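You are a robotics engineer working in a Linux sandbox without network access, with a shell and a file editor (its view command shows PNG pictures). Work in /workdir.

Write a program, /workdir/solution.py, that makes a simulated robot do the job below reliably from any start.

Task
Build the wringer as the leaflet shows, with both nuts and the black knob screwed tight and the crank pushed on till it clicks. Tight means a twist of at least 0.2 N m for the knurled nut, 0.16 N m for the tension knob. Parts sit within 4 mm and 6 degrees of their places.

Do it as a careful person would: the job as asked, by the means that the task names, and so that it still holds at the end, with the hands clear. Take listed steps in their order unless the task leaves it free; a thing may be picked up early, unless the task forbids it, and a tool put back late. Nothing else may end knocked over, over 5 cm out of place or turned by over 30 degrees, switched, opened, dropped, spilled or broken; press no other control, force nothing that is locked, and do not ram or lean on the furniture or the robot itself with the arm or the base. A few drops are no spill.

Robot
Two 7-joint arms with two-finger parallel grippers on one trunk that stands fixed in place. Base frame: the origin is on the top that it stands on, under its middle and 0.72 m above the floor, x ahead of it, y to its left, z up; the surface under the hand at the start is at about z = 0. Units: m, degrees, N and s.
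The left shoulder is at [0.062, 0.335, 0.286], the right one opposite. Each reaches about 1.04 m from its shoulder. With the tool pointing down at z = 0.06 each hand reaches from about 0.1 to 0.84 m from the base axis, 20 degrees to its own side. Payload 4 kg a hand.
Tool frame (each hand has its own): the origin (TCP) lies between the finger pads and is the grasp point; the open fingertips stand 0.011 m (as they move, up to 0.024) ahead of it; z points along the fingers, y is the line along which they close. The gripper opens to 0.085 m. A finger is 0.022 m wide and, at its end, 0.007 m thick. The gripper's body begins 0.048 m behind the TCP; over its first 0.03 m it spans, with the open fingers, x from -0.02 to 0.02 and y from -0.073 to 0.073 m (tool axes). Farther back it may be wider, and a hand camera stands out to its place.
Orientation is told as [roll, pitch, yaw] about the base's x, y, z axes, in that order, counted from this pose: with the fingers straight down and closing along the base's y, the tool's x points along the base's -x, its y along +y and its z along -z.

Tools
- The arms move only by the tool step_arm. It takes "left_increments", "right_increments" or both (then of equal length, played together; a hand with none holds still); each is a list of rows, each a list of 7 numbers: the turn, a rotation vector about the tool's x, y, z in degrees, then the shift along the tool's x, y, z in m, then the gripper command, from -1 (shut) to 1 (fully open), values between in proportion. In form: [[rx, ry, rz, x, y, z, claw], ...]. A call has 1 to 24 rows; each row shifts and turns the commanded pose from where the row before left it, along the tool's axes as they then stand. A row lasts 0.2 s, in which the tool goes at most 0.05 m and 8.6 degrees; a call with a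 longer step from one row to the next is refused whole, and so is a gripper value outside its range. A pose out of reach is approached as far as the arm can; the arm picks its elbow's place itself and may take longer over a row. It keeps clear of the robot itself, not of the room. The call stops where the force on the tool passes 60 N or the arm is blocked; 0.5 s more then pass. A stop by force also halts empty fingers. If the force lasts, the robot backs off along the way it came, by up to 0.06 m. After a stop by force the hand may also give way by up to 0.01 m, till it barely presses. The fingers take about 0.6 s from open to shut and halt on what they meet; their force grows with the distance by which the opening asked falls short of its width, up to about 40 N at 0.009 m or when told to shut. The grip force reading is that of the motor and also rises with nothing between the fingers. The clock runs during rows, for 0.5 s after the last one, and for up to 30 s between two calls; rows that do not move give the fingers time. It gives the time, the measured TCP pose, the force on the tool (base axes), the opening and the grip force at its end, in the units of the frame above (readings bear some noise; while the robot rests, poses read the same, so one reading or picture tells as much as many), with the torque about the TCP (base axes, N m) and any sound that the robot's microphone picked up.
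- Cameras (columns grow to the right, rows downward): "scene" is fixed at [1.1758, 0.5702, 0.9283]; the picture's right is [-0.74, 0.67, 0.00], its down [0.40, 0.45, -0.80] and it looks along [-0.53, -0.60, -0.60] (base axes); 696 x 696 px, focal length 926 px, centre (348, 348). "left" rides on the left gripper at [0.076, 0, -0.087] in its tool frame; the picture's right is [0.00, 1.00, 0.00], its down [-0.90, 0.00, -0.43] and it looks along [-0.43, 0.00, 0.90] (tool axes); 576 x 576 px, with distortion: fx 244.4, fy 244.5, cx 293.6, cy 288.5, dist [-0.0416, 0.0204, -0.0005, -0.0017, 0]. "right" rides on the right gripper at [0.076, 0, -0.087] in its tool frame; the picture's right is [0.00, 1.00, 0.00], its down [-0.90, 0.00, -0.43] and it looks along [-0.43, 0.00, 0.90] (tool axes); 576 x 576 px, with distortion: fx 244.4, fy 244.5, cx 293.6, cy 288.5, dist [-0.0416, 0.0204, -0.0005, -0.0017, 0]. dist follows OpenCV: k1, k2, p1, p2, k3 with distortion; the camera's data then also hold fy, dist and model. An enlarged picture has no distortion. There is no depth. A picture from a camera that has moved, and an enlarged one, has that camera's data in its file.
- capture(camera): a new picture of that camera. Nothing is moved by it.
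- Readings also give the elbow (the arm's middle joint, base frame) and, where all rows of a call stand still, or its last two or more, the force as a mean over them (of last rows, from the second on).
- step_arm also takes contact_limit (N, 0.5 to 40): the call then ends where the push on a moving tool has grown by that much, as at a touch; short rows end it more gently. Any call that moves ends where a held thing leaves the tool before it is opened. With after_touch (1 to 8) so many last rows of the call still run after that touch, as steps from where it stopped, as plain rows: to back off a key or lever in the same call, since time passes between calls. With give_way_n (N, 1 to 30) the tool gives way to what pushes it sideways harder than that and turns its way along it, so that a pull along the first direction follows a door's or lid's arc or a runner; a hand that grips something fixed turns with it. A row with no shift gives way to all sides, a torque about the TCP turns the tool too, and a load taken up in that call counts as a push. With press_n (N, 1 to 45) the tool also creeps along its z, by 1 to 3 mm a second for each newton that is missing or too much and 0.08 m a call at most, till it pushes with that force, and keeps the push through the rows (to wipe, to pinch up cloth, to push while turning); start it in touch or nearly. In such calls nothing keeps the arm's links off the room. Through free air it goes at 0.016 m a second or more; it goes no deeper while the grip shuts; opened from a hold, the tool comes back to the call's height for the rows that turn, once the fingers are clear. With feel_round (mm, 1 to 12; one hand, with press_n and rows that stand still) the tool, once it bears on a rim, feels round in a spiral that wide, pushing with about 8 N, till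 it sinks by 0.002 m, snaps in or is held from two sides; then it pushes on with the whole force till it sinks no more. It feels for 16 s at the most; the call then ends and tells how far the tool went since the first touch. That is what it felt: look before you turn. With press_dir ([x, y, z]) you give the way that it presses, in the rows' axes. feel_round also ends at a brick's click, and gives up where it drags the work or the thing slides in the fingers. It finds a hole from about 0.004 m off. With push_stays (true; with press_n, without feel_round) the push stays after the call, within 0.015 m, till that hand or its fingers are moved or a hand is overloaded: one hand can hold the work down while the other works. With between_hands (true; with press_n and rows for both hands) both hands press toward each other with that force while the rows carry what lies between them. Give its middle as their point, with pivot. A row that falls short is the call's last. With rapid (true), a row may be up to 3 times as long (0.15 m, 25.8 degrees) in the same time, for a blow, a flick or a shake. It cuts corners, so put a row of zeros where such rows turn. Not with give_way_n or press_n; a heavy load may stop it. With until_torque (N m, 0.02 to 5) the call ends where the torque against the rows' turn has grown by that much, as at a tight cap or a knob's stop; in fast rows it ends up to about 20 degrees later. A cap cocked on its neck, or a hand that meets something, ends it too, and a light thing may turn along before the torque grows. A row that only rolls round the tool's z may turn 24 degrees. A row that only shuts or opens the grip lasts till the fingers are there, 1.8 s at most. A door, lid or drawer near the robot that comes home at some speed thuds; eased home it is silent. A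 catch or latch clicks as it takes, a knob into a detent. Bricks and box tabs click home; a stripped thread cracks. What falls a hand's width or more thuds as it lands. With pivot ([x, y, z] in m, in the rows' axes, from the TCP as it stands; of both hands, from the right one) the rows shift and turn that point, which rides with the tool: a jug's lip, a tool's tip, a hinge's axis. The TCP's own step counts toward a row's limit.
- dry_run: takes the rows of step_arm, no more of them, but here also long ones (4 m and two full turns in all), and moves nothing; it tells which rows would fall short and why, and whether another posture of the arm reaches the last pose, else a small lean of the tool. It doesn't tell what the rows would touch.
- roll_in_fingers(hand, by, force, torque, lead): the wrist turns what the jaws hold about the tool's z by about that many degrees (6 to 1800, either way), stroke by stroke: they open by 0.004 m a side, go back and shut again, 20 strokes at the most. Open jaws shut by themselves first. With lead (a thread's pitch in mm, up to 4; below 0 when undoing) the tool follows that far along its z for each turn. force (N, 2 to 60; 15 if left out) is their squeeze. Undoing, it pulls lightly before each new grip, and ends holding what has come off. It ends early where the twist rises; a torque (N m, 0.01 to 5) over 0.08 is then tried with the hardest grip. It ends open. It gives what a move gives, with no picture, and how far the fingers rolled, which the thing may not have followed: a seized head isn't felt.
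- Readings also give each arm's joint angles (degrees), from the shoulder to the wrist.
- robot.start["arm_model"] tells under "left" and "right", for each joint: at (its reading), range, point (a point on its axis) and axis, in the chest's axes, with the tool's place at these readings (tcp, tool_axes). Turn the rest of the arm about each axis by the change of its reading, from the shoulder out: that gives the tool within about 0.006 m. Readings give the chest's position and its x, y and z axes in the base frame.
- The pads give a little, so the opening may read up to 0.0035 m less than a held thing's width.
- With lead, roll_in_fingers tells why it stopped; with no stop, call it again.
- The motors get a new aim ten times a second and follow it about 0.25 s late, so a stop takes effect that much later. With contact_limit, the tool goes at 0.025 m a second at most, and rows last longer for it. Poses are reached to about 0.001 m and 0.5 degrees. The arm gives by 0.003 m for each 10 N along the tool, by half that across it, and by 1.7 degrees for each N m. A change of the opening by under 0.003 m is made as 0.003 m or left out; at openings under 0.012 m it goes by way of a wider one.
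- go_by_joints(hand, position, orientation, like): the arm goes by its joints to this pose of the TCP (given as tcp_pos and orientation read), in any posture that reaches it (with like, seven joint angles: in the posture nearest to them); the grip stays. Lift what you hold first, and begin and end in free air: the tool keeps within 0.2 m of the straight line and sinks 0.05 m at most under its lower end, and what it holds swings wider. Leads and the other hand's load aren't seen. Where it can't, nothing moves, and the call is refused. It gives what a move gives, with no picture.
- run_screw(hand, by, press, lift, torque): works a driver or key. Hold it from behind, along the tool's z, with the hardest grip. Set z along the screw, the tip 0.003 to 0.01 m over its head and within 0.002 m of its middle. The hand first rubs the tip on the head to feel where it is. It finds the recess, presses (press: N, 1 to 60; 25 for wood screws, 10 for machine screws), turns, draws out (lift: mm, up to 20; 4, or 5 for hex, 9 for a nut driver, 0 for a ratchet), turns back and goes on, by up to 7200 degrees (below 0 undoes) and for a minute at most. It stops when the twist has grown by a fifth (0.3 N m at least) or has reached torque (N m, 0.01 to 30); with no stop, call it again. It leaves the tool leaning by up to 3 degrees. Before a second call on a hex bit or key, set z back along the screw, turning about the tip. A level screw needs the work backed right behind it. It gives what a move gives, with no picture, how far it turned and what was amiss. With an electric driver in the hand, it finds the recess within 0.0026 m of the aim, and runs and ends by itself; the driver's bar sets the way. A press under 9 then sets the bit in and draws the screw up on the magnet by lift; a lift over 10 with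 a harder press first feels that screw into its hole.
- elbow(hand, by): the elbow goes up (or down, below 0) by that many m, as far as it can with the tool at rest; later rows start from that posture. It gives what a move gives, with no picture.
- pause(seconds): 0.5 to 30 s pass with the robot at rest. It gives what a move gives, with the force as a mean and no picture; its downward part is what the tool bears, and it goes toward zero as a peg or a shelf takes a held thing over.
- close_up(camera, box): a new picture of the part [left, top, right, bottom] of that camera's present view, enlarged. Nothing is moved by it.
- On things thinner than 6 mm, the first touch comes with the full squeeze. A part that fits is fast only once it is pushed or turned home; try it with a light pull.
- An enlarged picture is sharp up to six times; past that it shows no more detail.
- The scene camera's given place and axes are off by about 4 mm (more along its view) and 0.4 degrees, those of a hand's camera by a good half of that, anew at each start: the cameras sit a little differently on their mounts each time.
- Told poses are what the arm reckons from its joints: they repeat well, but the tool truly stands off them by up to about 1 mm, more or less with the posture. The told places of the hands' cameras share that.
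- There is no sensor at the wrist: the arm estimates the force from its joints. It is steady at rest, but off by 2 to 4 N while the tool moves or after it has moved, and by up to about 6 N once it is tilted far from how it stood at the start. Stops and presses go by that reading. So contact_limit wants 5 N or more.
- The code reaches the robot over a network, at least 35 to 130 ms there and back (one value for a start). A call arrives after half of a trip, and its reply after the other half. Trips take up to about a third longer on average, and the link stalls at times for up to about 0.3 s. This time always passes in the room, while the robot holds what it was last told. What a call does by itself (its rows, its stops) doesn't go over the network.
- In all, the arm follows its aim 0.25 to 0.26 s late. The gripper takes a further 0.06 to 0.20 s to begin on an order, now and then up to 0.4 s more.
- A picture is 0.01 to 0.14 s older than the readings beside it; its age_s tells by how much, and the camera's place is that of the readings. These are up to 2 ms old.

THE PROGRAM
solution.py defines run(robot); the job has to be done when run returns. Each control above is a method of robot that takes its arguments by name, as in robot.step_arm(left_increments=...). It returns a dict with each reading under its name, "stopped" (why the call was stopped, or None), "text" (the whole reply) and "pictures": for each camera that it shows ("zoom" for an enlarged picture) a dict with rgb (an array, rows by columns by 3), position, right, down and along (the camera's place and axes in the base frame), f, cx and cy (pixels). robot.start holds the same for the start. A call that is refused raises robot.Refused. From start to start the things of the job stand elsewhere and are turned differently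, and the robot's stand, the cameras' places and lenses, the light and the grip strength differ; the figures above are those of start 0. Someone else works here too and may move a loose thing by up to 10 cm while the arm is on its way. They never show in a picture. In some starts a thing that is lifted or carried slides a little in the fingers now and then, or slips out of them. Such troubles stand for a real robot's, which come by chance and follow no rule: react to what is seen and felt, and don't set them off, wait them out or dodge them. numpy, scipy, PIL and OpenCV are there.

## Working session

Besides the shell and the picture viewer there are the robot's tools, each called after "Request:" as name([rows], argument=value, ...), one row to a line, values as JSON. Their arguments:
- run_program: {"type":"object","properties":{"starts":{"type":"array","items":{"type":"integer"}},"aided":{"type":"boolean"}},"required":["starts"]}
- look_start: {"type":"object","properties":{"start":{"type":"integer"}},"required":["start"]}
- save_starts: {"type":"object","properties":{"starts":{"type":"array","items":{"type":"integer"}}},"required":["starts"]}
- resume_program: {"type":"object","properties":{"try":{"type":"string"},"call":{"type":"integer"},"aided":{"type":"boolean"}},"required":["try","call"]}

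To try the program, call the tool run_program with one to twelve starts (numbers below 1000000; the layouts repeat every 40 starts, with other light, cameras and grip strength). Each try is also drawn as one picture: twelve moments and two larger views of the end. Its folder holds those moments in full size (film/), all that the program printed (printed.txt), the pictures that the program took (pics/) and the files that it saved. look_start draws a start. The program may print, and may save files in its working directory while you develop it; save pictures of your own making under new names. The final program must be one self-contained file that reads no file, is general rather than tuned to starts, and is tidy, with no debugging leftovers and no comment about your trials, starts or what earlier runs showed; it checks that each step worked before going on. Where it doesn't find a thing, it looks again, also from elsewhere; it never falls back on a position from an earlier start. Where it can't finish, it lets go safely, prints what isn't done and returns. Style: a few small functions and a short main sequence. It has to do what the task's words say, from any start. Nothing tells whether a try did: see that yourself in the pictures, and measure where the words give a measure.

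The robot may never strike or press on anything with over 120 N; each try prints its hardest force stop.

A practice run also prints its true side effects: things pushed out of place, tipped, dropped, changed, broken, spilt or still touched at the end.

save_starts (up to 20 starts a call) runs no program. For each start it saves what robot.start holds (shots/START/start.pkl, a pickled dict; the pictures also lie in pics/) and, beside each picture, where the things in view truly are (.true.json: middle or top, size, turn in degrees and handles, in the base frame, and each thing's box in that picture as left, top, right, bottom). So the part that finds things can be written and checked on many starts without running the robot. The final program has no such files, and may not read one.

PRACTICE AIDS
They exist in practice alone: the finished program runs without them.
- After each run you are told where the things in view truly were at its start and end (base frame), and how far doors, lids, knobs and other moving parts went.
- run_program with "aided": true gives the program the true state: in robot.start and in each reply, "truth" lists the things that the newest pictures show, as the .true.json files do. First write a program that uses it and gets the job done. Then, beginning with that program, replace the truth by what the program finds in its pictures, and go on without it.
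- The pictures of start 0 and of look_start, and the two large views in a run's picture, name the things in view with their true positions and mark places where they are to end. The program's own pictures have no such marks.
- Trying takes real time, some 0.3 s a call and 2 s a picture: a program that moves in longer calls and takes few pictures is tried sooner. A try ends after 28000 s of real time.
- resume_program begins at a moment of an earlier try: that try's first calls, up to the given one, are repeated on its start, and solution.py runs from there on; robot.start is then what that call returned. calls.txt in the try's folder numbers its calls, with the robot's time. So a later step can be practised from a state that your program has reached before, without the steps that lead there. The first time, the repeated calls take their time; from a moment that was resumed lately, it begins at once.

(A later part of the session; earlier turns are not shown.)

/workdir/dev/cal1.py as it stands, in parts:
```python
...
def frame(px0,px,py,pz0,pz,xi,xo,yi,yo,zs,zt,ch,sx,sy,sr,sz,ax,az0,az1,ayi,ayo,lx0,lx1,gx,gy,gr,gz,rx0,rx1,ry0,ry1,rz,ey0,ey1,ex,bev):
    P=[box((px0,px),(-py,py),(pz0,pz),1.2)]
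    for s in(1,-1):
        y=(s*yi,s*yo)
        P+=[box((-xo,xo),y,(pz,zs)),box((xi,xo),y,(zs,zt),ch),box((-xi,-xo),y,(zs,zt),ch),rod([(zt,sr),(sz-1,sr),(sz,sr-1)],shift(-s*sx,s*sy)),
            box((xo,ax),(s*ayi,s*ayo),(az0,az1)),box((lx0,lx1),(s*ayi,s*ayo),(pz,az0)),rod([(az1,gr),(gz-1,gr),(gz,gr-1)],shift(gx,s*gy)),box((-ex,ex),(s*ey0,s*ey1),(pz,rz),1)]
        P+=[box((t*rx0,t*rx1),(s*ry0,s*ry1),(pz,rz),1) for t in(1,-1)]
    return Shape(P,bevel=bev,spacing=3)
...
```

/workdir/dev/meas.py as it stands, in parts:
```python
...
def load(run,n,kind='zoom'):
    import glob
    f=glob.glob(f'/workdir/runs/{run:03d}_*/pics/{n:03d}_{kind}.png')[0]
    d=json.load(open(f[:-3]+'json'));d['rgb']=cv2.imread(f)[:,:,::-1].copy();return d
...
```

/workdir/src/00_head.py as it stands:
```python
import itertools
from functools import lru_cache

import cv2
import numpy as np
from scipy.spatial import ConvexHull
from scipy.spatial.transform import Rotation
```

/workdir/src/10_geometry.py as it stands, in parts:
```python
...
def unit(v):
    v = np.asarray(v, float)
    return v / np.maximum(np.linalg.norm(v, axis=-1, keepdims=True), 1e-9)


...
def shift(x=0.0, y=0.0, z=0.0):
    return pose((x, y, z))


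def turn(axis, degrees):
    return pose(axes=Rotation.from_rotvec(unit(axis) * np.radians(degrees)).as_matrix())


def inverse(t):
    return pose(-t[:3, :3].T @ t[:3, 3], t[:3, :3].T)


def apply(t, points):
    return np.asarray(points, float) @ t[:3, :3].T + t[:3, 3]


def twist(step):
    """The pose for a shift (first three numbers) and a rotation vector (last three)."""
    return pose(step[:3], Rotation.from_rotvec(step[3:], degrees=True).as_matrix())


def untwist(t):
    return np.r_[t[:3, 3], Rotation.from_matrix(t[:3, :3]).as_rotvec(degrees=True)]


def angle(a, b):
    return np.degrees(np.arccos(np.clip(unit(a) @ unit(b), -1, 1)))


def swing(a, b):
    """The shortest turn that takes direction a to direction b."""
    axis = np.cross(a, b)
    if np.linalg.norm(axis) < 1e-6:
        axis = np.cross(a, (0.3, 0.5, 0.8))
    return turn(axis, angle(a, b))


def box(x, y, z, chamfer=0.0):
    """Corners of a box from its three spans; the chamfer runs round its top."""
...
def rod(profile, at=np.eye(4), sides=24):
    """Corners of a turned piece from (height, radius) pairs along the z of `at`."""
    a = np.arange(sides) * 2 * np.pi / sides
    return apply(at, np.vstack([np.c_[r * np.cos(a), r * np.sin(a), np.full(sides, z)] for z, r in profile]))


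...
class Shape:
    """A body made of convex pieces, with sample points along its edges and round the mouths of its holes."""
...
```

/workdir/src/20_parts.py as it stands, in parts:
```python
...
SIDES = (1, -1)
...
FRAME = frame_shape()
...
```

```bash
cd /workdir; cat dev/phys1.py dev/phys3.py dev/phys4.py; tail -30 runs/007_start23/printed.txt; cat tab.py; python3 -c "
import json
d=json.load(open('shots/12/pics/'+[f for f in __import__('os').listdir('shots/12/pics') if f.endswith('scene.true.json')][0]))
print(json.dumps(d)[:3000])
"; ls shots/12/pics
```

```text
F=shift(400,-280,0)
def pick(h,part,grasp,w0,tag,lift=340):
    t=part@grasp;h.opening=w0
    h.travel(t@shift(z=-70));h.settle(t@shift(z=-30));h.move(t,5,contact_limit=8);h.log(tag+' down');h.grip(0);h.log(tag+' grip')
    h.move(shift(z=30)@h.pose,10);h.log(tag+' lift')
def place(h,seat,grasp,entry,w1,tag,over=3,limit=10,half=45,focus=None):
    t=F@seat@grasp;h.travel(shift(z=entry+25)@t,h=max(340,t[2,3]+entry+25));h.settle(shift(z=entry+6)@t);h.log(tag+' hover')
    h.zoom(apply(shift(z=entry)@F@seat,focus if focus is not None else [0,0,0]),half)
    h.move(shift(z=-over)@t,5,contact_limit=limit);h.log(tag+' in');print('      left to go',h.pose[:3,3]-t[:3,3])
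    if w1:
        h.grip(w1);h.move(shift(z=entry+30)@t,15,contact_limit=10);h.log(tag+' out')
def G(z,yaw,w,x=0,y=0):return down((x,y,z+tip(w)),yaw)
def run(robot):
    global SCENE
    SCENE=robot.start['pictures']['scene']
    L,R=Hand(robot,'left'),Hand(robot,'right')
    L.jump(down((300,450,300),180))
    g=G(7,-90,58);pick(R,shift(398,121,9)@turn(Z,73-180),g,85,'pan');place(R,shift(z=23.5),g,6,70,'pan',focus=[0,100,0]);scene(robot,apply(F,[0,0,60]),170)
    g=G(50,180,22)
    for p,yaw,s in(((450,-65,9),0,-1),((420,4,9),-8,1)):
        pick(R,shift(*p)@turn(Z,yaw),g,40,'fork');place(R,shift(0,s*125,78),g,121,30,'fork');scene(robot,apply(F,[0,s*125,130]),80)
    g=G(-10,-90,42)
    for x,z in((541,92.5),(614,134.5)):
        pick(R,shift(x,-280,30),g,58,'roller');place(R,shift(z=z),g,205-z,55,'roller',focus=[0,125,0]);scene(robot,apply(F,[0,0,100]),170)
    g=G(11,180,22)
    for p,yaw,s in(((538,-39,9),90,-1),((494,-19,9),83,1)):
        pick(R,shift(*p)@turn(Z,yaw),g,40,'block');place(R,shift(0,s*125,140.5),g,58.5,28,'block');scene(robot,apply(F,[0,s*125,160]),80)
    g=G(4,180,22)
    for p,s in(((632,-96,9),-1),((592,-45,9),1)):
        pick(R,shift(*p),g,40,'buffer');place(R,shift(0,s*125,162.5),g,30,28,'buffer');scene(robot,apply(F,[0,s*125,180]),80)
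    g=G(-3,-90,26,y=-20);pick(R,shift(485,-495,17)@turn(Z,-90),g,42,'bar');place(R,shift(z=178.5),g,22,40,'bar',focus=[0,125,0]);scene(robot,apply(F,[0,0,180]),170)
    g=G(-1,-90,60,y=-20);pick(R,shift(485,-665,17)@turn(Z,-90),g,80,'bridge');place(R,shift(z=199),g,26,75,'bridge',focus=[0,125,0]);scene(robot,apply(F,[0,0,180]),170)
def strokes(h,n,width,pitch):
    def spin(deg,w,**k):
        m=int(np.ceil(abs(deg)/24));return h.step([[0,0,deg/m,0,0,0,w/42.5-1]]*m,**k)
    for i in range(n):
        h.grip(width+8)
        j=h.get('joint angles')[6]*h.s
        if i:h.step([[0,0,0,0,0,pitch*330/360/1000,(width+8)/42.5-1]])
        spin(-165-j,width+8);h.log('back');print(h.get('joint angles'));h.grip(width-1.5)
        spin(330,width-1.5,**({'until_torque':0.3} if i%2 else {}));h.log('fwd');print(h.get('joint angles'))
def tight(h,at,torques):
    scene(h.robot,at,25)
    for t in torques:
        roll(h,f'roll{t}',by=720,lead=1,torque=t);scene(h.robot,at,25)
def run(robot):
    R,L=Hand(robot,'right'),Hand(robot,'left')
    g=G(6,180,27);s=-1
    pick(R,shift(625,42,9),g,44,'nut');place(R,shift(-s*23,s*125,219),g,6,0,'nut',limit=6)
    strokes(R,6,27,1);tight(R,apply(F,[-s*23,s*125,220]),(0.15,0.3,0.45,0.7,1.2));R.grip(45)
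    g=G(33,180,36)
    pick(R,shift(553,45,13),g,54,'knob');place(R,shift(z=196.5),g,17,0,'knob',limit=6)
    strokes(R,6,35,1.25);tight(R,apply(F,[0,0,212]),(0.12,0.22,0.35,0.55,1.0));R.grip(55)
    # feed board
    g=G(-3,-90,46);pick(R,shift(485,-573,17)@turn(Z,-90),g,62,'feed')
    stage=shift(66,318,38)@turn(Y,1.8)@turn(Z,-90)
    place(R,stage,g,20,62,'stage',limit=7);scene(robot,apply(F,[66,318,40]),150)
    stage=shift(66,318,38)@turn(Y,1.8)@turn(Z,90)
    best=shift(-23,0,8)@turn(Y,27)@down((22.3,0,tip(44.6)-5),90)
    pick(R,F@stage,best,56,'feed2');scene(robot,apply(F,[66,318,70]),100)
    place(R,shift(62,0,100.5),best,15,0,'feed',limit=10,focus=[0,-125,0]);scene(robot,apply(F,[62,0,140]),130)
    R.grip(52);R.move(R.pose@shift(z=-70),10,contact_limit=10);R.log('out');scene(robot,apply(F,[62,0,110]),150)
    R.move(shift(z=130)@R.pose);R.move(down((470,-200,350),90));R.move(down((380,20,300),90));L=R
    # crank
    g=shift(0,13,0)@turn(X,-55)@down((0,0,tip(21)-12),90)
    t=shift(361,-35,77.4)@g;L.opening=40;L.move(t@shift(z=-70));L.settle(t@shift(z=-30));L.move(t,5,contact_limit=8);L.log('crank down');L.grip(0);L.log('grip');L.move(shift(z=45)@L.pose,10);L.log('lift')
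    t=F@shift(0,141,94)@g
    L.move(shift(0,50,30)@t);L.settle(shift(y=24)@t);L.log('crank hover');L.zoom(apply(F,[0,160,94]),35);scene(robot,apply(F,[0,160,100]),70)
    L.move(shift(y=-5)@t,3,contact_limit=12);L.log('crank in');print(L.pose[:3,3]-t[:3,3],L.reply['text'][-300:]);scene(robot,apply(F,[0,160,100]),70)
    for n in(20,30,45):
        L.step([[0]*6+[-1]]*8,press_n=n,press_dir=[float(x) for x in L.pose[:3,:3].T@-Y]);L.log(f'press{n}');print(L.pose[:3,3]-t[:3,3],[(k,L.reply[k]) for k in L.reply if not k.startswith(('left','right_','chest','time','text','truth'))]);scene(robot,apply(F,[0,160,100]),70)
        if 'click' in L.reply['text']:break
    L.grip(40);L.move(L.pose@shift(z=-80),15);scene(robot,apply(F,[0,0,120]),200)
def fb(h,tag):
    r=h.reply;t=r['truth'];t=t['things'] if isinstance(t,dict) else t
    print('   ',tag,r['time'],'w',round(h.get('grip_width')*1000,1),[(np.array(x['centre'])*1000-F[:3,3],x['yaw'],x['tilt']) for x in t if x['name']=='feed board'])
def wait(h,tag,n=(4,10)):
    fb(h,tag)
    for s in n:h.reply=h.robot.pause(seconds=s);fb(h,tag)
def pinch(rho,e,yaw):
    w=46*np.cos(np.radians(rho))+8*np.sin(np.radians(rho))
    return shift(-23,0,8)@turn(Y,rho)@down((w/2,0,tip(w)-e),yaw)
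def peg(R,g,rho,theta=26):
    seat=shift(62,0,112)@turn(Y,theta-rho)
    place(R,seat,g,6,0,'peg',over=13,limit=6);scene(R.robot,apply(F,[62,110,112]),50);fb(R,'on pegs')
    R.grip(52);fb(R,'open');R.move(R.pose@shift(z=-40),10,contact_limit=10);wait(R,'left',(2,));scene(R.robot,apply(F,[62,110,112]),50)
    R.grip(0);t=F@shift(52,0,108)@turn(Y,26)@down((0,0,24),90);R.move(shift(z=25)@t);R.move(shift(z=-2)@t,5,contact_limit=6);R.log('tamp');fb(R,'tamped');R.move(shift(z=40)@t)
def run(robot):
    R,L=Hand(robot,'right'),Hand(robot,'left')
    L.jump(down((300,450,300),180))
    g=G(33,180,36)
    pick(R,shift(553,45,13),g,54,'knob');R.move(shift(z=30)@R.pose);R.move(shift(0,0,70)@shift(470,-50,0)@shift(140,-60,10)@g);R.move(shift(610,-130,10)@g,10,contact_limit=6);R.grip(60);R.move(shift(z=100)@R.pose)
    scene(robot,apply(F,[62,0,100]),450)
    rho=11;g=pinch(rho,4,-90);t=shift(485,-573,17)@turn(Z,-90)@g;R.opening=54
    R.travel(t@shift(z=-60));R.settle(t@shift(z=-20));R.move(t,5,contact_limit=6);R.log('down');R.grip(0);R.log('grip');R.move(shift(z=30)@R.pose,10);scene(robot,apply(F,[85,-293,50]),150);wait(R,'kit')
    peg(R,g,rho)
    g0=G(-3,-90,46)
    pick(R,F@shift(62,0,100.5),g0,62,'feed')
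    stage=shift(66,318,39)@turn(Y,1.3)@turn(Z,-90)
    place(R,stage,g0,20,62,'stage',limit=7);scene(robot,apply(F,[66,318,40]),150)
    for rho in(8,14,18,22):
        g=pinch(rho,9,-90);t=F@stage@g;R.opening=54
        R.move(t@shift(z=-40));R.settle(t);R.grip(48);R.grip(44);R.grip(0);fb(R,f'grip {rho}');R.move(shift(z=20)@R.pose,10);wait(R,f'rho {rho}')
        R.move(t,5,contact_limit=6);R.grip(56);R.move(t@shift(z=-40));fb(R,'put')
push 50.9 [0.2214, -0.101, 0.0239] [0.2, 0.1, -179.9] [0.3, -2.3, 18.0] 0.0 29.1 None
up 51.7 [0.2214, -0.1009, 0.0239] [0.3, 0.1, -179.9] [0.6, -1.4, 9.6] 0.0 29.5 None
up 52.5 [0.2209, -0.1016, 0.0405] [0.3, 0.2, -179.9] [-0.7, -0.4, -1.1] 0.0 30.0 None
touch slow 56.9 [0.2211, -0.1012, 0.0237] [0.3, 0.2, -179.9] [-1.1, -0.2, 2.0] 0.0 29.5 stopped in row 19 (right hand): the force on the tool changed by as much as was asked; the commanded pose now lies on the row's line, as far along as the tool got
press 59.5 [0.2212, -0.1012, 0.0236] [0.2, 0.1, -179.9] [-1.7, -2.0, 16.0] 0.0 29.3 None
time: 59.5
left_tcp_pos: [0.3002, 0.45, 0.2998]
left_orientation: [0.0, 0.1, 179.9]
left_force: [0.5, -2.0, 0.7]
left_mean force: [0.48, -2.14, 0.55]
left_ft_torque: [0.45, 0.02, -0.02]
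left_grip_width: 0.0852
left_gripper_force: 0.0
left_joint angles: [-23.0, -4.4, 3.6, 112.2, 0.2, 72.1, 26.6]
left_elbow: [0.0289, 0.323, 0.705]
right_tcp_pos: [0.2212, -0.1012, 0.0236]
right_orientation: [0.2, 0.1, -179.9]
right_force: [-1.7, -2.0, 16.0]
right_mean force: [-1.61, -1.64, 14.35]
right_ft_torque: [0.05, 0.03, 0.03]
right_grip_width: 0.0
right_gripper_force: 29.3
right_joint angles: [54.6, 32.1, -0.2, 137.4, 1.7, 10.6, -56.4]
right_elbow: [0.1941, -0.1508, 0.642]
right joints allow a turn about the tool's z of: [190.0, -310.0]
chest position: [0.0001, 0.0, 0.286]
chest axes: [[1.0, 0.0, 0.0001], [0.0, 1.0, -0.0001], [-0.0001, 0.0001, 1.0]]
zero 60.4 [0.2212, -0.1012, 0.0236] [0.2, 0.1, -179.9] [-1.8, -1.8, 16.0] 0.0 29.6 None
up 61.4 [0.221, -0.1009, 0.0985] [0.2, 0.3, -179.9] [0.1, -0.4, -0.2] 0.0 28.9 None
{'stopped': None, 'text': 'every row is in reach', 'every row is in reach': '', 'truth': [{'name': 'drip pan', 'centre': [0.398, 0.121, 0.021], 'size': [0.2, 0.058, 0.024], 'yaw': 163.0, 'tilt': 0, 'foot_top_z': [0.009, 0.033]}, {'name': 'drive roller', 'centre': [0.541, -0.271, 0.03], 'size': [0.042, 0.042, 0.3], 'yaw': 180.0, 'tilt': 90, 'foot_top_z': [0.008, 0.052]}, {'name': 'pressure roller', 'centre': [0.614, -0.28, 0.03], 'size': [0.042, 0.042, 0.282], 'yaw': 180.0, 'tilt': 90, 'foot_top_z': [0.008, 0.052]}, {'name': 'bearing fork', 'centre': [0.45, -0.065, 0.039], 'size': [0.022, 0.042, 0.06], 'yaw': 90.0, 'tilt': 0, 'foot_top_z': [0.009, 0.069]}, {'name': 'pressure block', 'centre': [0.538, -0.039, 0.032], 'size': [0.022, 0.042, 0.045], 'yaw': 180.0, 'tilt': 0, 'foot_top_z': [0.009, 0.054]}, {'name': 'rubber buffer', 'centre': [0.632, -0.096, 0.017], 'size': [0.022, 0.021, 0.016], 'yaw': 42.0, 'tilt': 0, 'foot_top_z': [0.009, 0.025]}, {'name':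 'bearing fork', 'centre': [0.42, 0.004, 0.039], 'size': [0.022, 0.042, 0.06], 'yaw': 82.0, 'tilt': 0, 'foot_top_z': [0.009, 0.069]}, {'name': 'pressure block', 'centre': [0.494, -0.019, 0.032], 'size': [0.022, 0.042, 0.045], 'yaw': -7.0, 'tilt': 0, 'foot_top_z': [0.009, 0.054]}, {'name': 'rubber buffer', 'centre': [0.592, -0.045, 0.017], 'size': [0.022, 0.021, 0.016], 'yaw': -45.0, 'tilt': 0, 'foot_top_z': [0.009, 0.025]}, {'name': 'pressure bar', 'centre': [0.485, -0.495, 0.021], 'size': [0.272, 0.026, 0.008], 'yaw': 180.0, 'tilt': 0, 'foot_top_z': [0.017, 0.025]}, {'name': 'bridge plate', 'centre': [0.485, -0.665, 0.024], 'size': [0.28, 0.06, 0.014], 'yaw': -180.0, 'tilt': 0, 'foot_top_z': [0.017, 0.031]}, {'name': 'feed board', 'centre': [0.485, -0.573, 0.021], 'size': [0.272, 0.046, 0.008], 'yaw': 180.0, 'tilt': 0, 'foot_top_z': [0.017, 0.025]}, {'name': 'knurled nut', 'centre': [0.625, 0.042, 0.017], 'size': [0.027, 0.027, 0.015], 'yaw': 81.0, 'tilt': 0, 'foot_top_z': [0.009, 0.024]}, {'name': 'knurled nut', 'centre': [0.581, 0.147, 0.017], 'size': [0.027, 0.027, 0.015], 'yaw': 152.0, 'tilt': 0, 'foot_top_z': [0.009, 0.024]}, {'name': 'tension knob', 'centre': [0.553, 0.045, 0.036], 'size': [0.035, 0.035, 0.046], 'yaw': 90.0, 'tilt': 0, 'foot_top_z': [0.013, 0.059]}, {'name': 'crank', 'centre': [0.361, 0.006, 0.049], 'size': [0.079, 0.021, 0.082], 'yaw': -180.0, 'tilt': 90, 'foot_top_z': [0.009, 0.088]}], 'pictures': {}}
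import json,glob,collections,pickle
T=collections.defaultdict(list)
for s in range(40):
    th={}
    for c in ['scene','right','left']:
        try: d=json.load(open(f'shots/{s}/pics/000_{c}.true.json'))
        except: continue
        for t in d['things']:
            th[(t['name'],tuple(t['centre']))]=t
    for (n,c),t in th.items(): T[n].append((s,t))
for n,l in T.items():
    print('==',n,len(l),l[0][1]['size'], set(k for _,t in l for k in t))
    print('  '+' | '.join(f"{s}:{t['centre'][0]:.3f},{t['centre'][1]:.3f},{t['centre'][2]:.3f} y{t['yaw']:.0f} t{t['tilt']}" for s,t in l))
{"time_s": 0.0, "things": [{"name": "drip pan", "centre": [0.435, 0.005, 0.021], "size": [0.2, 0.058, 0.024], "yaw": 180.0, "tilt": 0, "foot_top_z": [0.009, 0.033], "box": [527, 389, 611, 496]}, {"name": "drive roller", "centre": [0.541, -0.371, 0.03], "size": [0.042, 0.042, 0.3], "yaw": 180.0, "tilt": 90, "foot_top_z": [0.008, 0.052], "box": [252, 350, 407, 422]}, {"name": "pressure roller", "centre": [0.614, -0.38, 0.03], "size": [0.042, 0.042, 0.282], "yaw": 180.0, "tilt": 90, "foot_top_z": [0.008, 0.052], "box": [224, 373, 373, 448]}, {"name": "bearing fork", "centre": [0.627, -0.13, 0.039], "size": [0.022, 0.042, 0.06], "yaw": -57.0, "tilt": 0, "foot_top_z": [0.009, 0.069], "box": [422, 450, 445, 502]}, {"name": "pressure block", "centre": [0.517, -0.157, 0.032], "size": [0.022, 0.042, 0.045], "yaw": -75.0, "tilt": 0, "foot_top_z": [0.009, 0.054], "box": [439, 413, 460, 447]}, {"name": "rubber buffer", "centre": [0.436, -0.136, 0.017], "size": [0.022, 0.021, 0.016], "yaw": 95.0, "tilt": 0, "foot_top_z": [0.009, 0.025], "box": [476, 398, 491, 415]}, {"name": "bearing fork", "centre": [0.382, -0.178, 0.039], "size": [0.022, 0.042, 0.06], "yaw": 151.0, "tilt": 0, "foot_top_z": [0.009, 0.069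], "box": [461, 346, 491, 391]}, {"name": "pressure block", "centre": [0.53, -0.115, 0.032], "size": [0.022, 0.042, 0.045], "yaw": 90.0, "tilt": 0, "foot_top_z": [0.009, 0.054], "box": [458, 429, 484, 463]}, {"name": "rubber buffer", "centre": [0.662, -0.186, 0.01], "size": [0.022, 0.021, 0.016], "yaw": -91.0, "tilt": 90, "foot_top_z": [0.0, 0.021], "box": [375, 479, 394, 499]}, {"name": "pressure bar", "centre": [0.485, -0.595, 0.021], "size": [0.272, 0.026, 0.008], "yaw": 180.0, "tilt": 0, "foot_top_z": [0.017, 0.025], "box": [185, 290, 292, 372]}, {"name": "bridge plate", "centre": [0.478, -0.821, 0.019], "size": [0.28, 0.06, 0.014], "yaw": -164.0, "tilt": 5, "foot_top_z": [0.0, 0.037], "box": [104, 256, 204, 332]}, {"name": "feed board", "centre": [0.485, -0.673, 0.021], "size": [0.272, 0.046, 0.008], "yaw": 180.0, "tilt": 0, "foot_top_z": [0.017, 0.025], "box": [149, 277, 265, 358]}, {"name": "knurled nut", "centre": [0.575, 0.06, 0.009], "size": [0.027, 0.027, 0.015], "yaw": -76.0, "tilt": 14, "foot_top_z": [-0.002, 0.02], "box": [565, 514, 588, 536]}, {"name": "knurled nut", "centre": [0.653, -0.008, 0.012], "size": [0.027, 0.027, 0.015], "yaw": -47.0, "tilt": 48, "foot_top_z": [-0.007, 0.031], "box": [494, 531, 517, 554]}, {"name": "tension knob", "centre": [0.553, -0.055, 0.036], "size": [0.035, 0.035, 0.046], "yaw": 90.0, "tilt": 0, "foot_top_z": [0.013, 0.059], "box": [492, 447, 520, 470]}, {"name": "crank", "centre": [0.361, -0.094, 0.049], "size": [0.079, 0.021, 0.082], "yaw": -180.0, "tilt": 90, "foot_top_z": [0.009, 0.088], "box": [505, 347, 553, 403]}]}
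000_left.json
000_left.png
000_left.true.json
000_right.json
000_right.png
000_right.true.json
000_scene.json
000_scene.png
000_scene.true.json
```

View /workdir/start0/pics/000_scene.png

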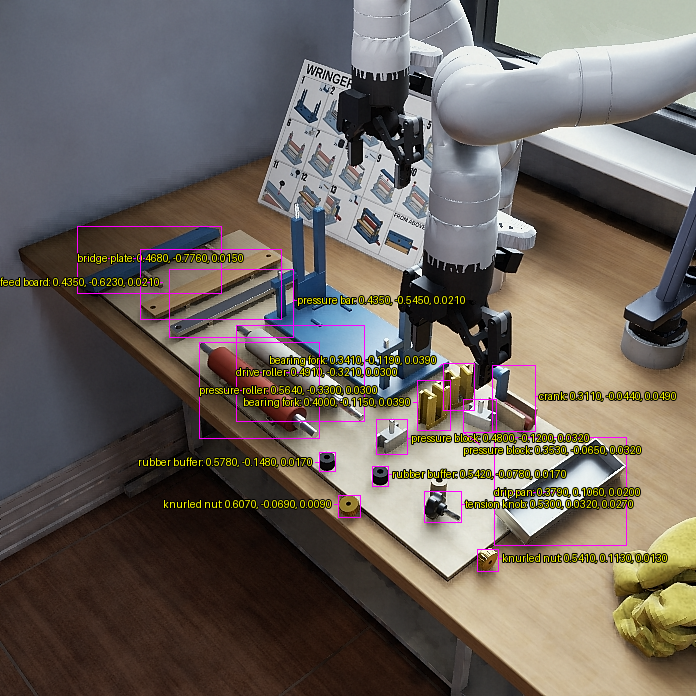

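```bash
cd /workdir; for r in runs/*; do echo $r $(ls $r/pics 2>/dev/null | grep -c png); done; ls runs/004_start0/pics | grep png | tr '\n' ' '; echo; ls runs/005_start0/pics | grep png| tr '\n' ' '; echo; ls runs/008_start23/pics | grep zoom.png | tr '\n' ' '; cat dev/mont.py; cat runs/008_start23/calls.txt | head -30
```

```text
runs/002_start1 3
runs/004_start0 12
runs/005_start0 27
runs/006_start0 35
runs/007_start23 3
runs/008_start23 25
runs/009_start23 0
runs/010_start23 17
runs/011_start23 27
runs/012_start23 10
000_left.png 000_right.png 000_scene.png 003_scene.png 004_zoom.png 005_zoom.png 006_zoom.png 007_zoom.png 008_zoom.png 009_zoom.png 010_zoom.png 011_zoom.png 
000_left.png 000_right.png 000_scene.png 006_zoom.png 007_zoom.png 008_zoom.png 013_zoom.png 014_zoom.png 015_zoom.png 020_zoom.png 021_zoom.png 022_zoom.png 027_zoom.png 032_zoom.png 033_zoom.png 034_zoom.png 035_zoom.png 041_zoom.png 042_zoom.png 043_zoom.png 048_zoom.png 049_zoom.png 050_zoom.png 055_zoom.png 056_zoom.png 057_zoom.png 058_zoom.png 
020_zoom.png 025_zoom.png 043_zoom.png 050_zoom.png 069_zoom.png 076_zoom.png 094_zoom.png 101_zoom.png 117_zoom.png 122_zoom.png 139_zoom.png 144_zoom.png 161_zoom.png 166_zoom.png 182_zoom.png 187_zoom.png 200_zoom.png 204_zoom.png 220_zoom.png 224_zoom.png 241_zoom.png 246_zoom.png import sys,glob,cv2,numpy as np,os
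def mont(files,out,cols=3,size=520):
    ims=[]
    for f in files:
        im=cv2.imread(f);im=cv2.resize(im,(size,int(size*im.shape[0]/im.shape[1])),interpolation=cv2.INTER_AREA)
        cv2.putText(im,os.path.basename(f)[:-4],(4,16),0,0.5,(0,255,0),1);ims.append(im)
    while len(ims)%cols:ims.append(ims[0]*0)
    cv2.imwrite(out,np.vstack([np.hstack(ims[i:i+cols]) for i in range(0,len(ims),cols)]),[1,90])
if __name__=='__main__':
    mont(sys.argv[4:],sys.argv[1],int(sys.argv[2]),int(sys.argv[3]))
1 6.5 s go_by_joints
2 7.3 s step_arm
3 18.3 s go_by_joints
4 20.1 s step_arm
5 21.3 s step_arm
6 22.1 s step_arm
7 23.8 s step_arm
8 25.5 s step_arm
9 26.9 s step_arm
10 28.9 s step_arm
11 37.3 s go_by_joints
12 39.2 s step_arm
13 40.0 s step_arm
14 40.8 s step_arm
15 40.8 s close_up
16 42.4 s step_arm
17 43.4 s step_arm
18 45.4 s step_arm
19 45.4 s close_up
20 47.4 s step_arm
21 50.4 s step_arm
22 52.0 s step_arm
23 53.1 s step_arm
24 53.9 s step_arm
25 54.7 s step_arm
26 56.5 s step_arm
27 57.6 s step_arm
28 59.0 s step_arm
29 60.8 s step_arm
30 63.7 s step_arm
```

```bash
cd /workdir; python3 dev/mont.py /tmp/m.jpg 4 450 runs/005_start0/pics/0{06,07,08,13,14,15,20,21,22,27,32,33}_zoom.png;  python3 dev/mont.py /tmp/m2.jpg 4 450 runs/008_start23/pics/{020,043,069,094,117,139,161,182,200,220,241}_zoom.png
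```

```text
(no output)
```

View /tmp/m.jpg

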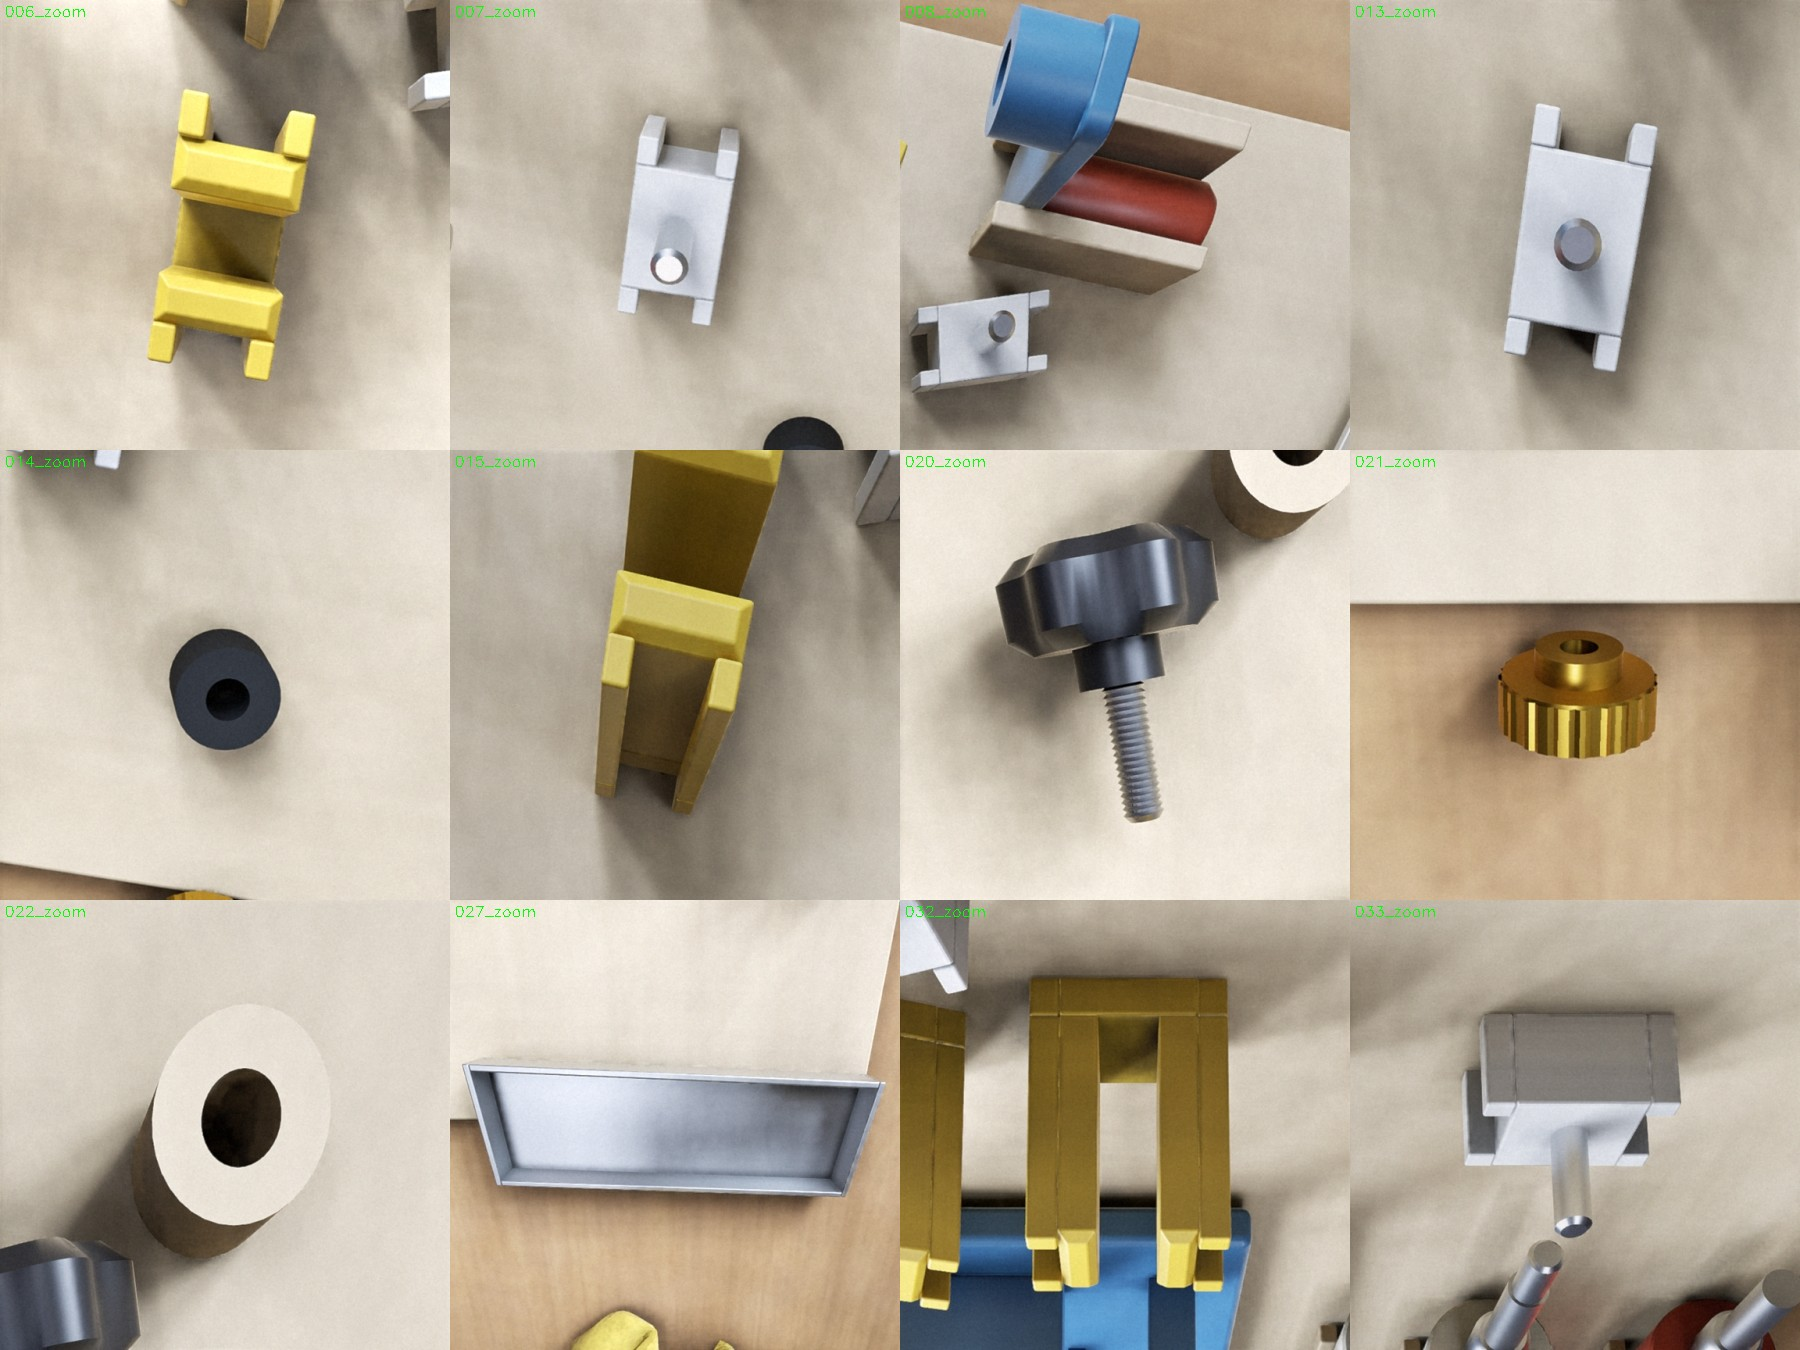

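View /tmp/m2.jpg

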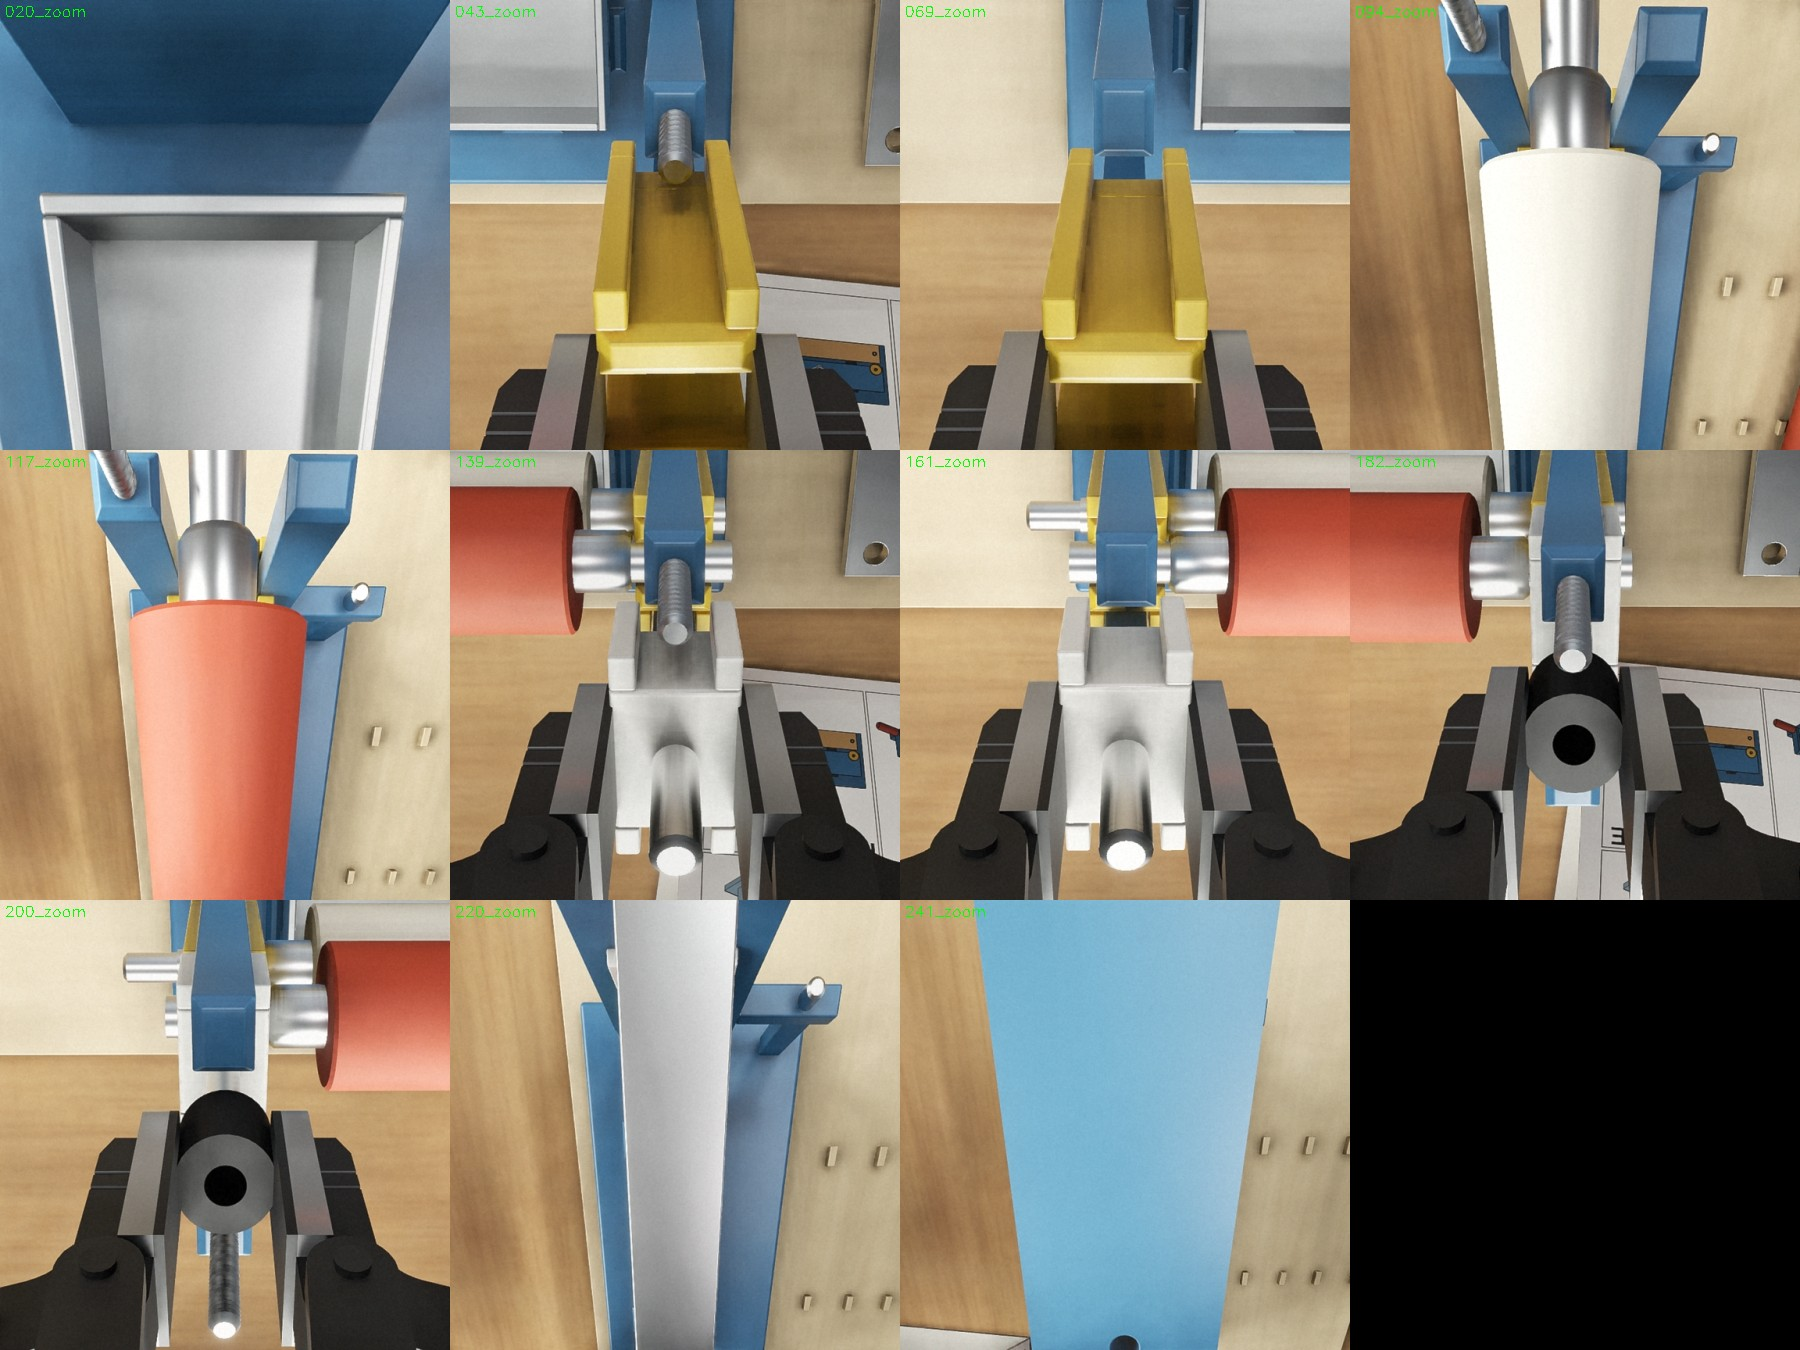

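```bash
cd /workdir; cat > src/30_gripper.py <<'EOF'

# ---------------------------------------------------------------- the robot's own build

DOWN = pose(axes=np.diag([-1.0, 1.0, -1.0]))
SHOULDER = np.array([60, 330, 285.8])
UPPER_ARM, FOREARM, WRIST_TO_TCP = 420.8, 314.4, 309.5
FULLY_OPEN = 85


def fingertip(opening):
    """How far the fingertips stand ahead of the TCP."""
    return np.sqrt(57.5 ** 2 - (opening / 2 - 5.7) ** 2) - 33


def pad_pieces(opening):
    tip = fingertip(opening)
    return [box((-11, 11), (s * opening / 2, s * (opening / 2 + 7.5)), (tip - 37.5, tip)) for s in SIDES]


@lru_cache(None)
def fingers(opening):
    """Pads, links and palm in the tool's frame."""
    y, tip, knee = opening / 2, fingertip(opening), -60.5 - 0.325 * opening
    links = ((8, [(y + 7, tip - 2), (y + 15, tip - 10), (y + 17, tip - 38), (y + 3, tip - 38)]),
             (13.5, [(y + 16, tip - 30), (y + 32, tip - 47), (68, knee), (62, knee - 7), (28, -90), (y + 3, tip - 38)]),
             (19.5, [(y + 2, tip - 42), (y + 12, tip - 42), (20, -82), (6, -74)]))
    pieces = [np.array([(t * x, s * a, b) for t in SIDES for a, b in outline]) for x, outline in links for s in SIDES]
    return Shape(pad_pieces(opening) + pieces + [box((-20, 20), (-25, 25), (-97, -50))], spacing=4)


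WRIST = Shape([rod([(-78, 30), (-97, 38), (-142, 38)], sides=12), rod([(-142, 47), (-340, 47)], sides=12),
               box((-57, -30), (-22, 22), (-117, -78)), box((35, 100), (-14, 14), (-118, -76)),
               box((35, 82), (-47, 47), (-162, -138))], spacing=10)


def wrapped(degrees):
    return (degrees + 180) % 360 - 180


def wrist_from_shoulder(tool, side):
    return tool[:3, 3] - WRIST_TO_TCP * tool[:3, 2] - SHOULDER * (1, side, 1)


def posture(tool, side):
    """Joint angles for a pose with the elbow up, or None where the arm has no reach to spare."""
    wrist = wrist_from_shoulder(tool, side)
    span = np.linalg.norm(wrist)
    if not 252 < span < 722:
        return None
    bend = np.degrees(np.arccos((span ** 2 - UPPER_ARM ** 2 - FOREARM ** 2) / (2 * UPPER_ARM * FOREARM)))
    lean = angle(wrist, Z) - np.degrees(np.arccos((span ** 2 + UPPER_ARM ** 2 - FOREARM ** 2) / (2 * UPPER_ARM * span)))
    bearing = np.degrees(np.arctan2(wrist[1], wrist[0]))
    rest = (turn(Z, bearing) @ turn(Y, lean + bend))[:3, :3].T @ tool[:3, :3] * (-1, -1, 1)
    swivel = np.degrees(np.arctan(rest[1, 2] / (rest[0, 2] + 1e-9)))
    rest = turn(Z, -swivel)[:3, :3] @ rest
    nod, roll = np.degrees(np.arctan2((rest[0, 2], rest[1, 0]), (rest[2, 2], rest[1, 1])))
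    roll = wrapped(roll + swivel) - swivel
    if abs(nod) > 110 or max(abs(roll), abs(roll + swivel)) > 160:
        return None
    return np.array([-side * bearing, lean, 0, bend, side * swivel, nod, side * roll])
EOF
cat > dev/collect_main.py <<'EOF'
exec(open('/workdir/dev/phys_lib.py').read().split('def posture')[0]) if False else None
import pickle,time
np.set_printoptions(precision=1,suppress=True,linewidth=160)
def down(p,yaw): return shift(*p)@turn(Z,yaw)@DOWN
class Hand:
    def __init__(s,robot,side):
        s.robot,s.side,s.reply,s.opening=robot,side,robot.start,85.;s.s=1 if side=='left' else -1
        p=robot.start['pictures'][side];s.lens=(p['f'],np.array([p['cx'],p['cy']]))
        s.mount=inverse(s.pose)@pose(np.array(p['position'])*1000,Rotation.from_matrix(np.c_[p['right'],p['down'],p['along']]).as_matrix())
    def get(s,k):return s.reply[f'{s.side}_{k}']
    @property
    def pose(s):return pose(np.array(s.get('tcp_pos'))*1000,Rotation.from_euler('xyz',s.get('orientation'),degrees=True).as_matrix()@DOWN[:3,:3])
    def step(s,rows,**k):
        s.reply=s.robot.step_arm(**{s.side+'_increments':[[float(x) for x in r] for r in rows]},**k);return s.reply
    def move(s,target,speed=45,**k):
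        now=s.pose;d=untwist(inverse(now)@target);n=int(max(1,np.ceil(np.linalg.norm(d[:3])/speed),np.ceil(np.linalg.norm(d[3:])/8)))
        rows=[[*(d[3:]/n),*(twist(d*i/n)[:3,:3].T@d[:3]/n/1000),s.opening/42.5-1] for i in range(n)]
        for i in range(0,n,24):
            if s.step(rows[i:i+24],**k)['stopped']:return False
        return True
    def jump(s,t):
        q=posture(t,s.s)
        s.reply=s.robot.go_by_joints(hand=s.side,position=[float(x) for x in t[:3,3]/1000],orientation=[float(x) for x in Rotation.from_matrix(t[:3,:3]@DOWN[:3,:3]).as_euler('xyz',degrees=True)],like=[float(x) for x in q])
    def look(s,pts,tag):
        c=apply(inverse(s.pose@s.mount),pts);uv=np.clip(c[:,:2]/np.maximum(c[:,2:],20)*s.lens[0]+s.lens[1],0,576)
        size=int(np.clip(np.ptp(uv,axis=0).max()+8,96,576));o=np.clip((uv.min(0)+uv.max(0)-size)/2,0,576-size).astype(int)
        before=s.pose
        s.reply=s.robot.close_up(camera=s.side,box=[int(o[0]),int(o[1]),int(o[0]+size),int(o[1]+size)])
        print(tag,s.reply['time'],o,size,'creep',untwist(inverse(before)@s.pose),s.get('joint angles'),s.get('elbow'),s.reply['pictures']['zoom'].get('age_s'))
        DATA.append(dict(tag=tag,side=s.side,tool=s.pose,mount=s.mount,width=s.get('grip_width')*1000,picture=dict(s.reply['pictures']['zoom'])))
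    def viewpoint(s,target,height,aside):
        out=unit((target-SHOULDER*(1,s.s,1))*(1,1,0))
        for back in range(0,600,20):
            eye=target*(1,1,0)+height*Z+aside*np.cross(Z,out)-back*out
            t=swing((-0.09,0,-1),target-eye)@turn(Z,180)@DOWN
            t=shift(*eye)@t@shift(*-s.mount[:3,3])
            if posture(t,s.s) is not None:return t
DATA=[]
def run(robot):
    t0=time.time()
    tr=robot.start['truth'];tr=tr['things'] if isinstance(tr,dict) else tr
    d=[t for t in tr if t['name']=='drive roller'][0];F=shift(round(d['centre'][0]*1000-141),round(d['centre'][1]*1000-9),0)
    L,R=Hand(robot,'left'),Hand(robot,'right')
    print(untwist(L.mount),untwist(R.mount),L.lens,R.lens)
    L.jump(down((300,450,300),180));L.look(apply(L.pose,np.vstack(pad_pieces(85))),'left pads')
    R.jump(R.viewpoint(np.array([420,-300,0.]),480,0));R.look(apply(R.pose,np.vstack(pad_pieces(85))),'right pads')
    R.look(box((100,750),(-700,100),(0,230)),'overview')
    for tag,c,h,half,top,asides in(('frame',(90,0,0),480,(170,180),0,(-80,80)),('small',(100,340,0),400,(210,200),60,(-80,80)),('plates',(85,-320,0),420,(200,170),30,(80,-80))):
        c=apply(F,c)
        for a in asides:
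            R.move(R.viewpoint(c,h,a));pts=c+box((-half[0],half[0]),(-half[1],half[1]),(0,top))
            if tag=='frame':pts=np.vstack([pts,apply(F,FRAME.corners)])
            R.look(pts,tag)
    pickle.dump(dict(F=F,views=DATA,truth=tr),open('survey.pkl','wb'))
    print('wall',t0,time.time())
EOF
sed -i 1d dev/collect_main.py
cat src/00_head.py src/10_geometry.py src/20_parts.py src/30_gripper.py dev/collect_main.py > solution.py
python3 - <<'EOF'
import time;t=time.time()
exec(open('/workdir/solution.py').read());print(time.time()-t)
t=time.time();f=fingers(40);print(time.time()-t,len(f.skin),len(WRIST.skin))
print(posture(down((300,450,300),180),1),posture(down((221,-101,24),180),-1),posture(down((500,-101,24),-90),-1),posture(down((500,-101,24),90),-1))
EOF
```

```text
0.6061756610870361
0.009606361389160156 626 518
[-26.6  -4.2   0.  112.    0.   72.2  26.6] [ 54.9  32.    0.  137.6  -0.   10.4 -54.9] [27.5 45.6  0.  96.  -0.  38.4 62.5] [  27.5   45.6    0.    96.    -0.    38.4 -117.5]
```

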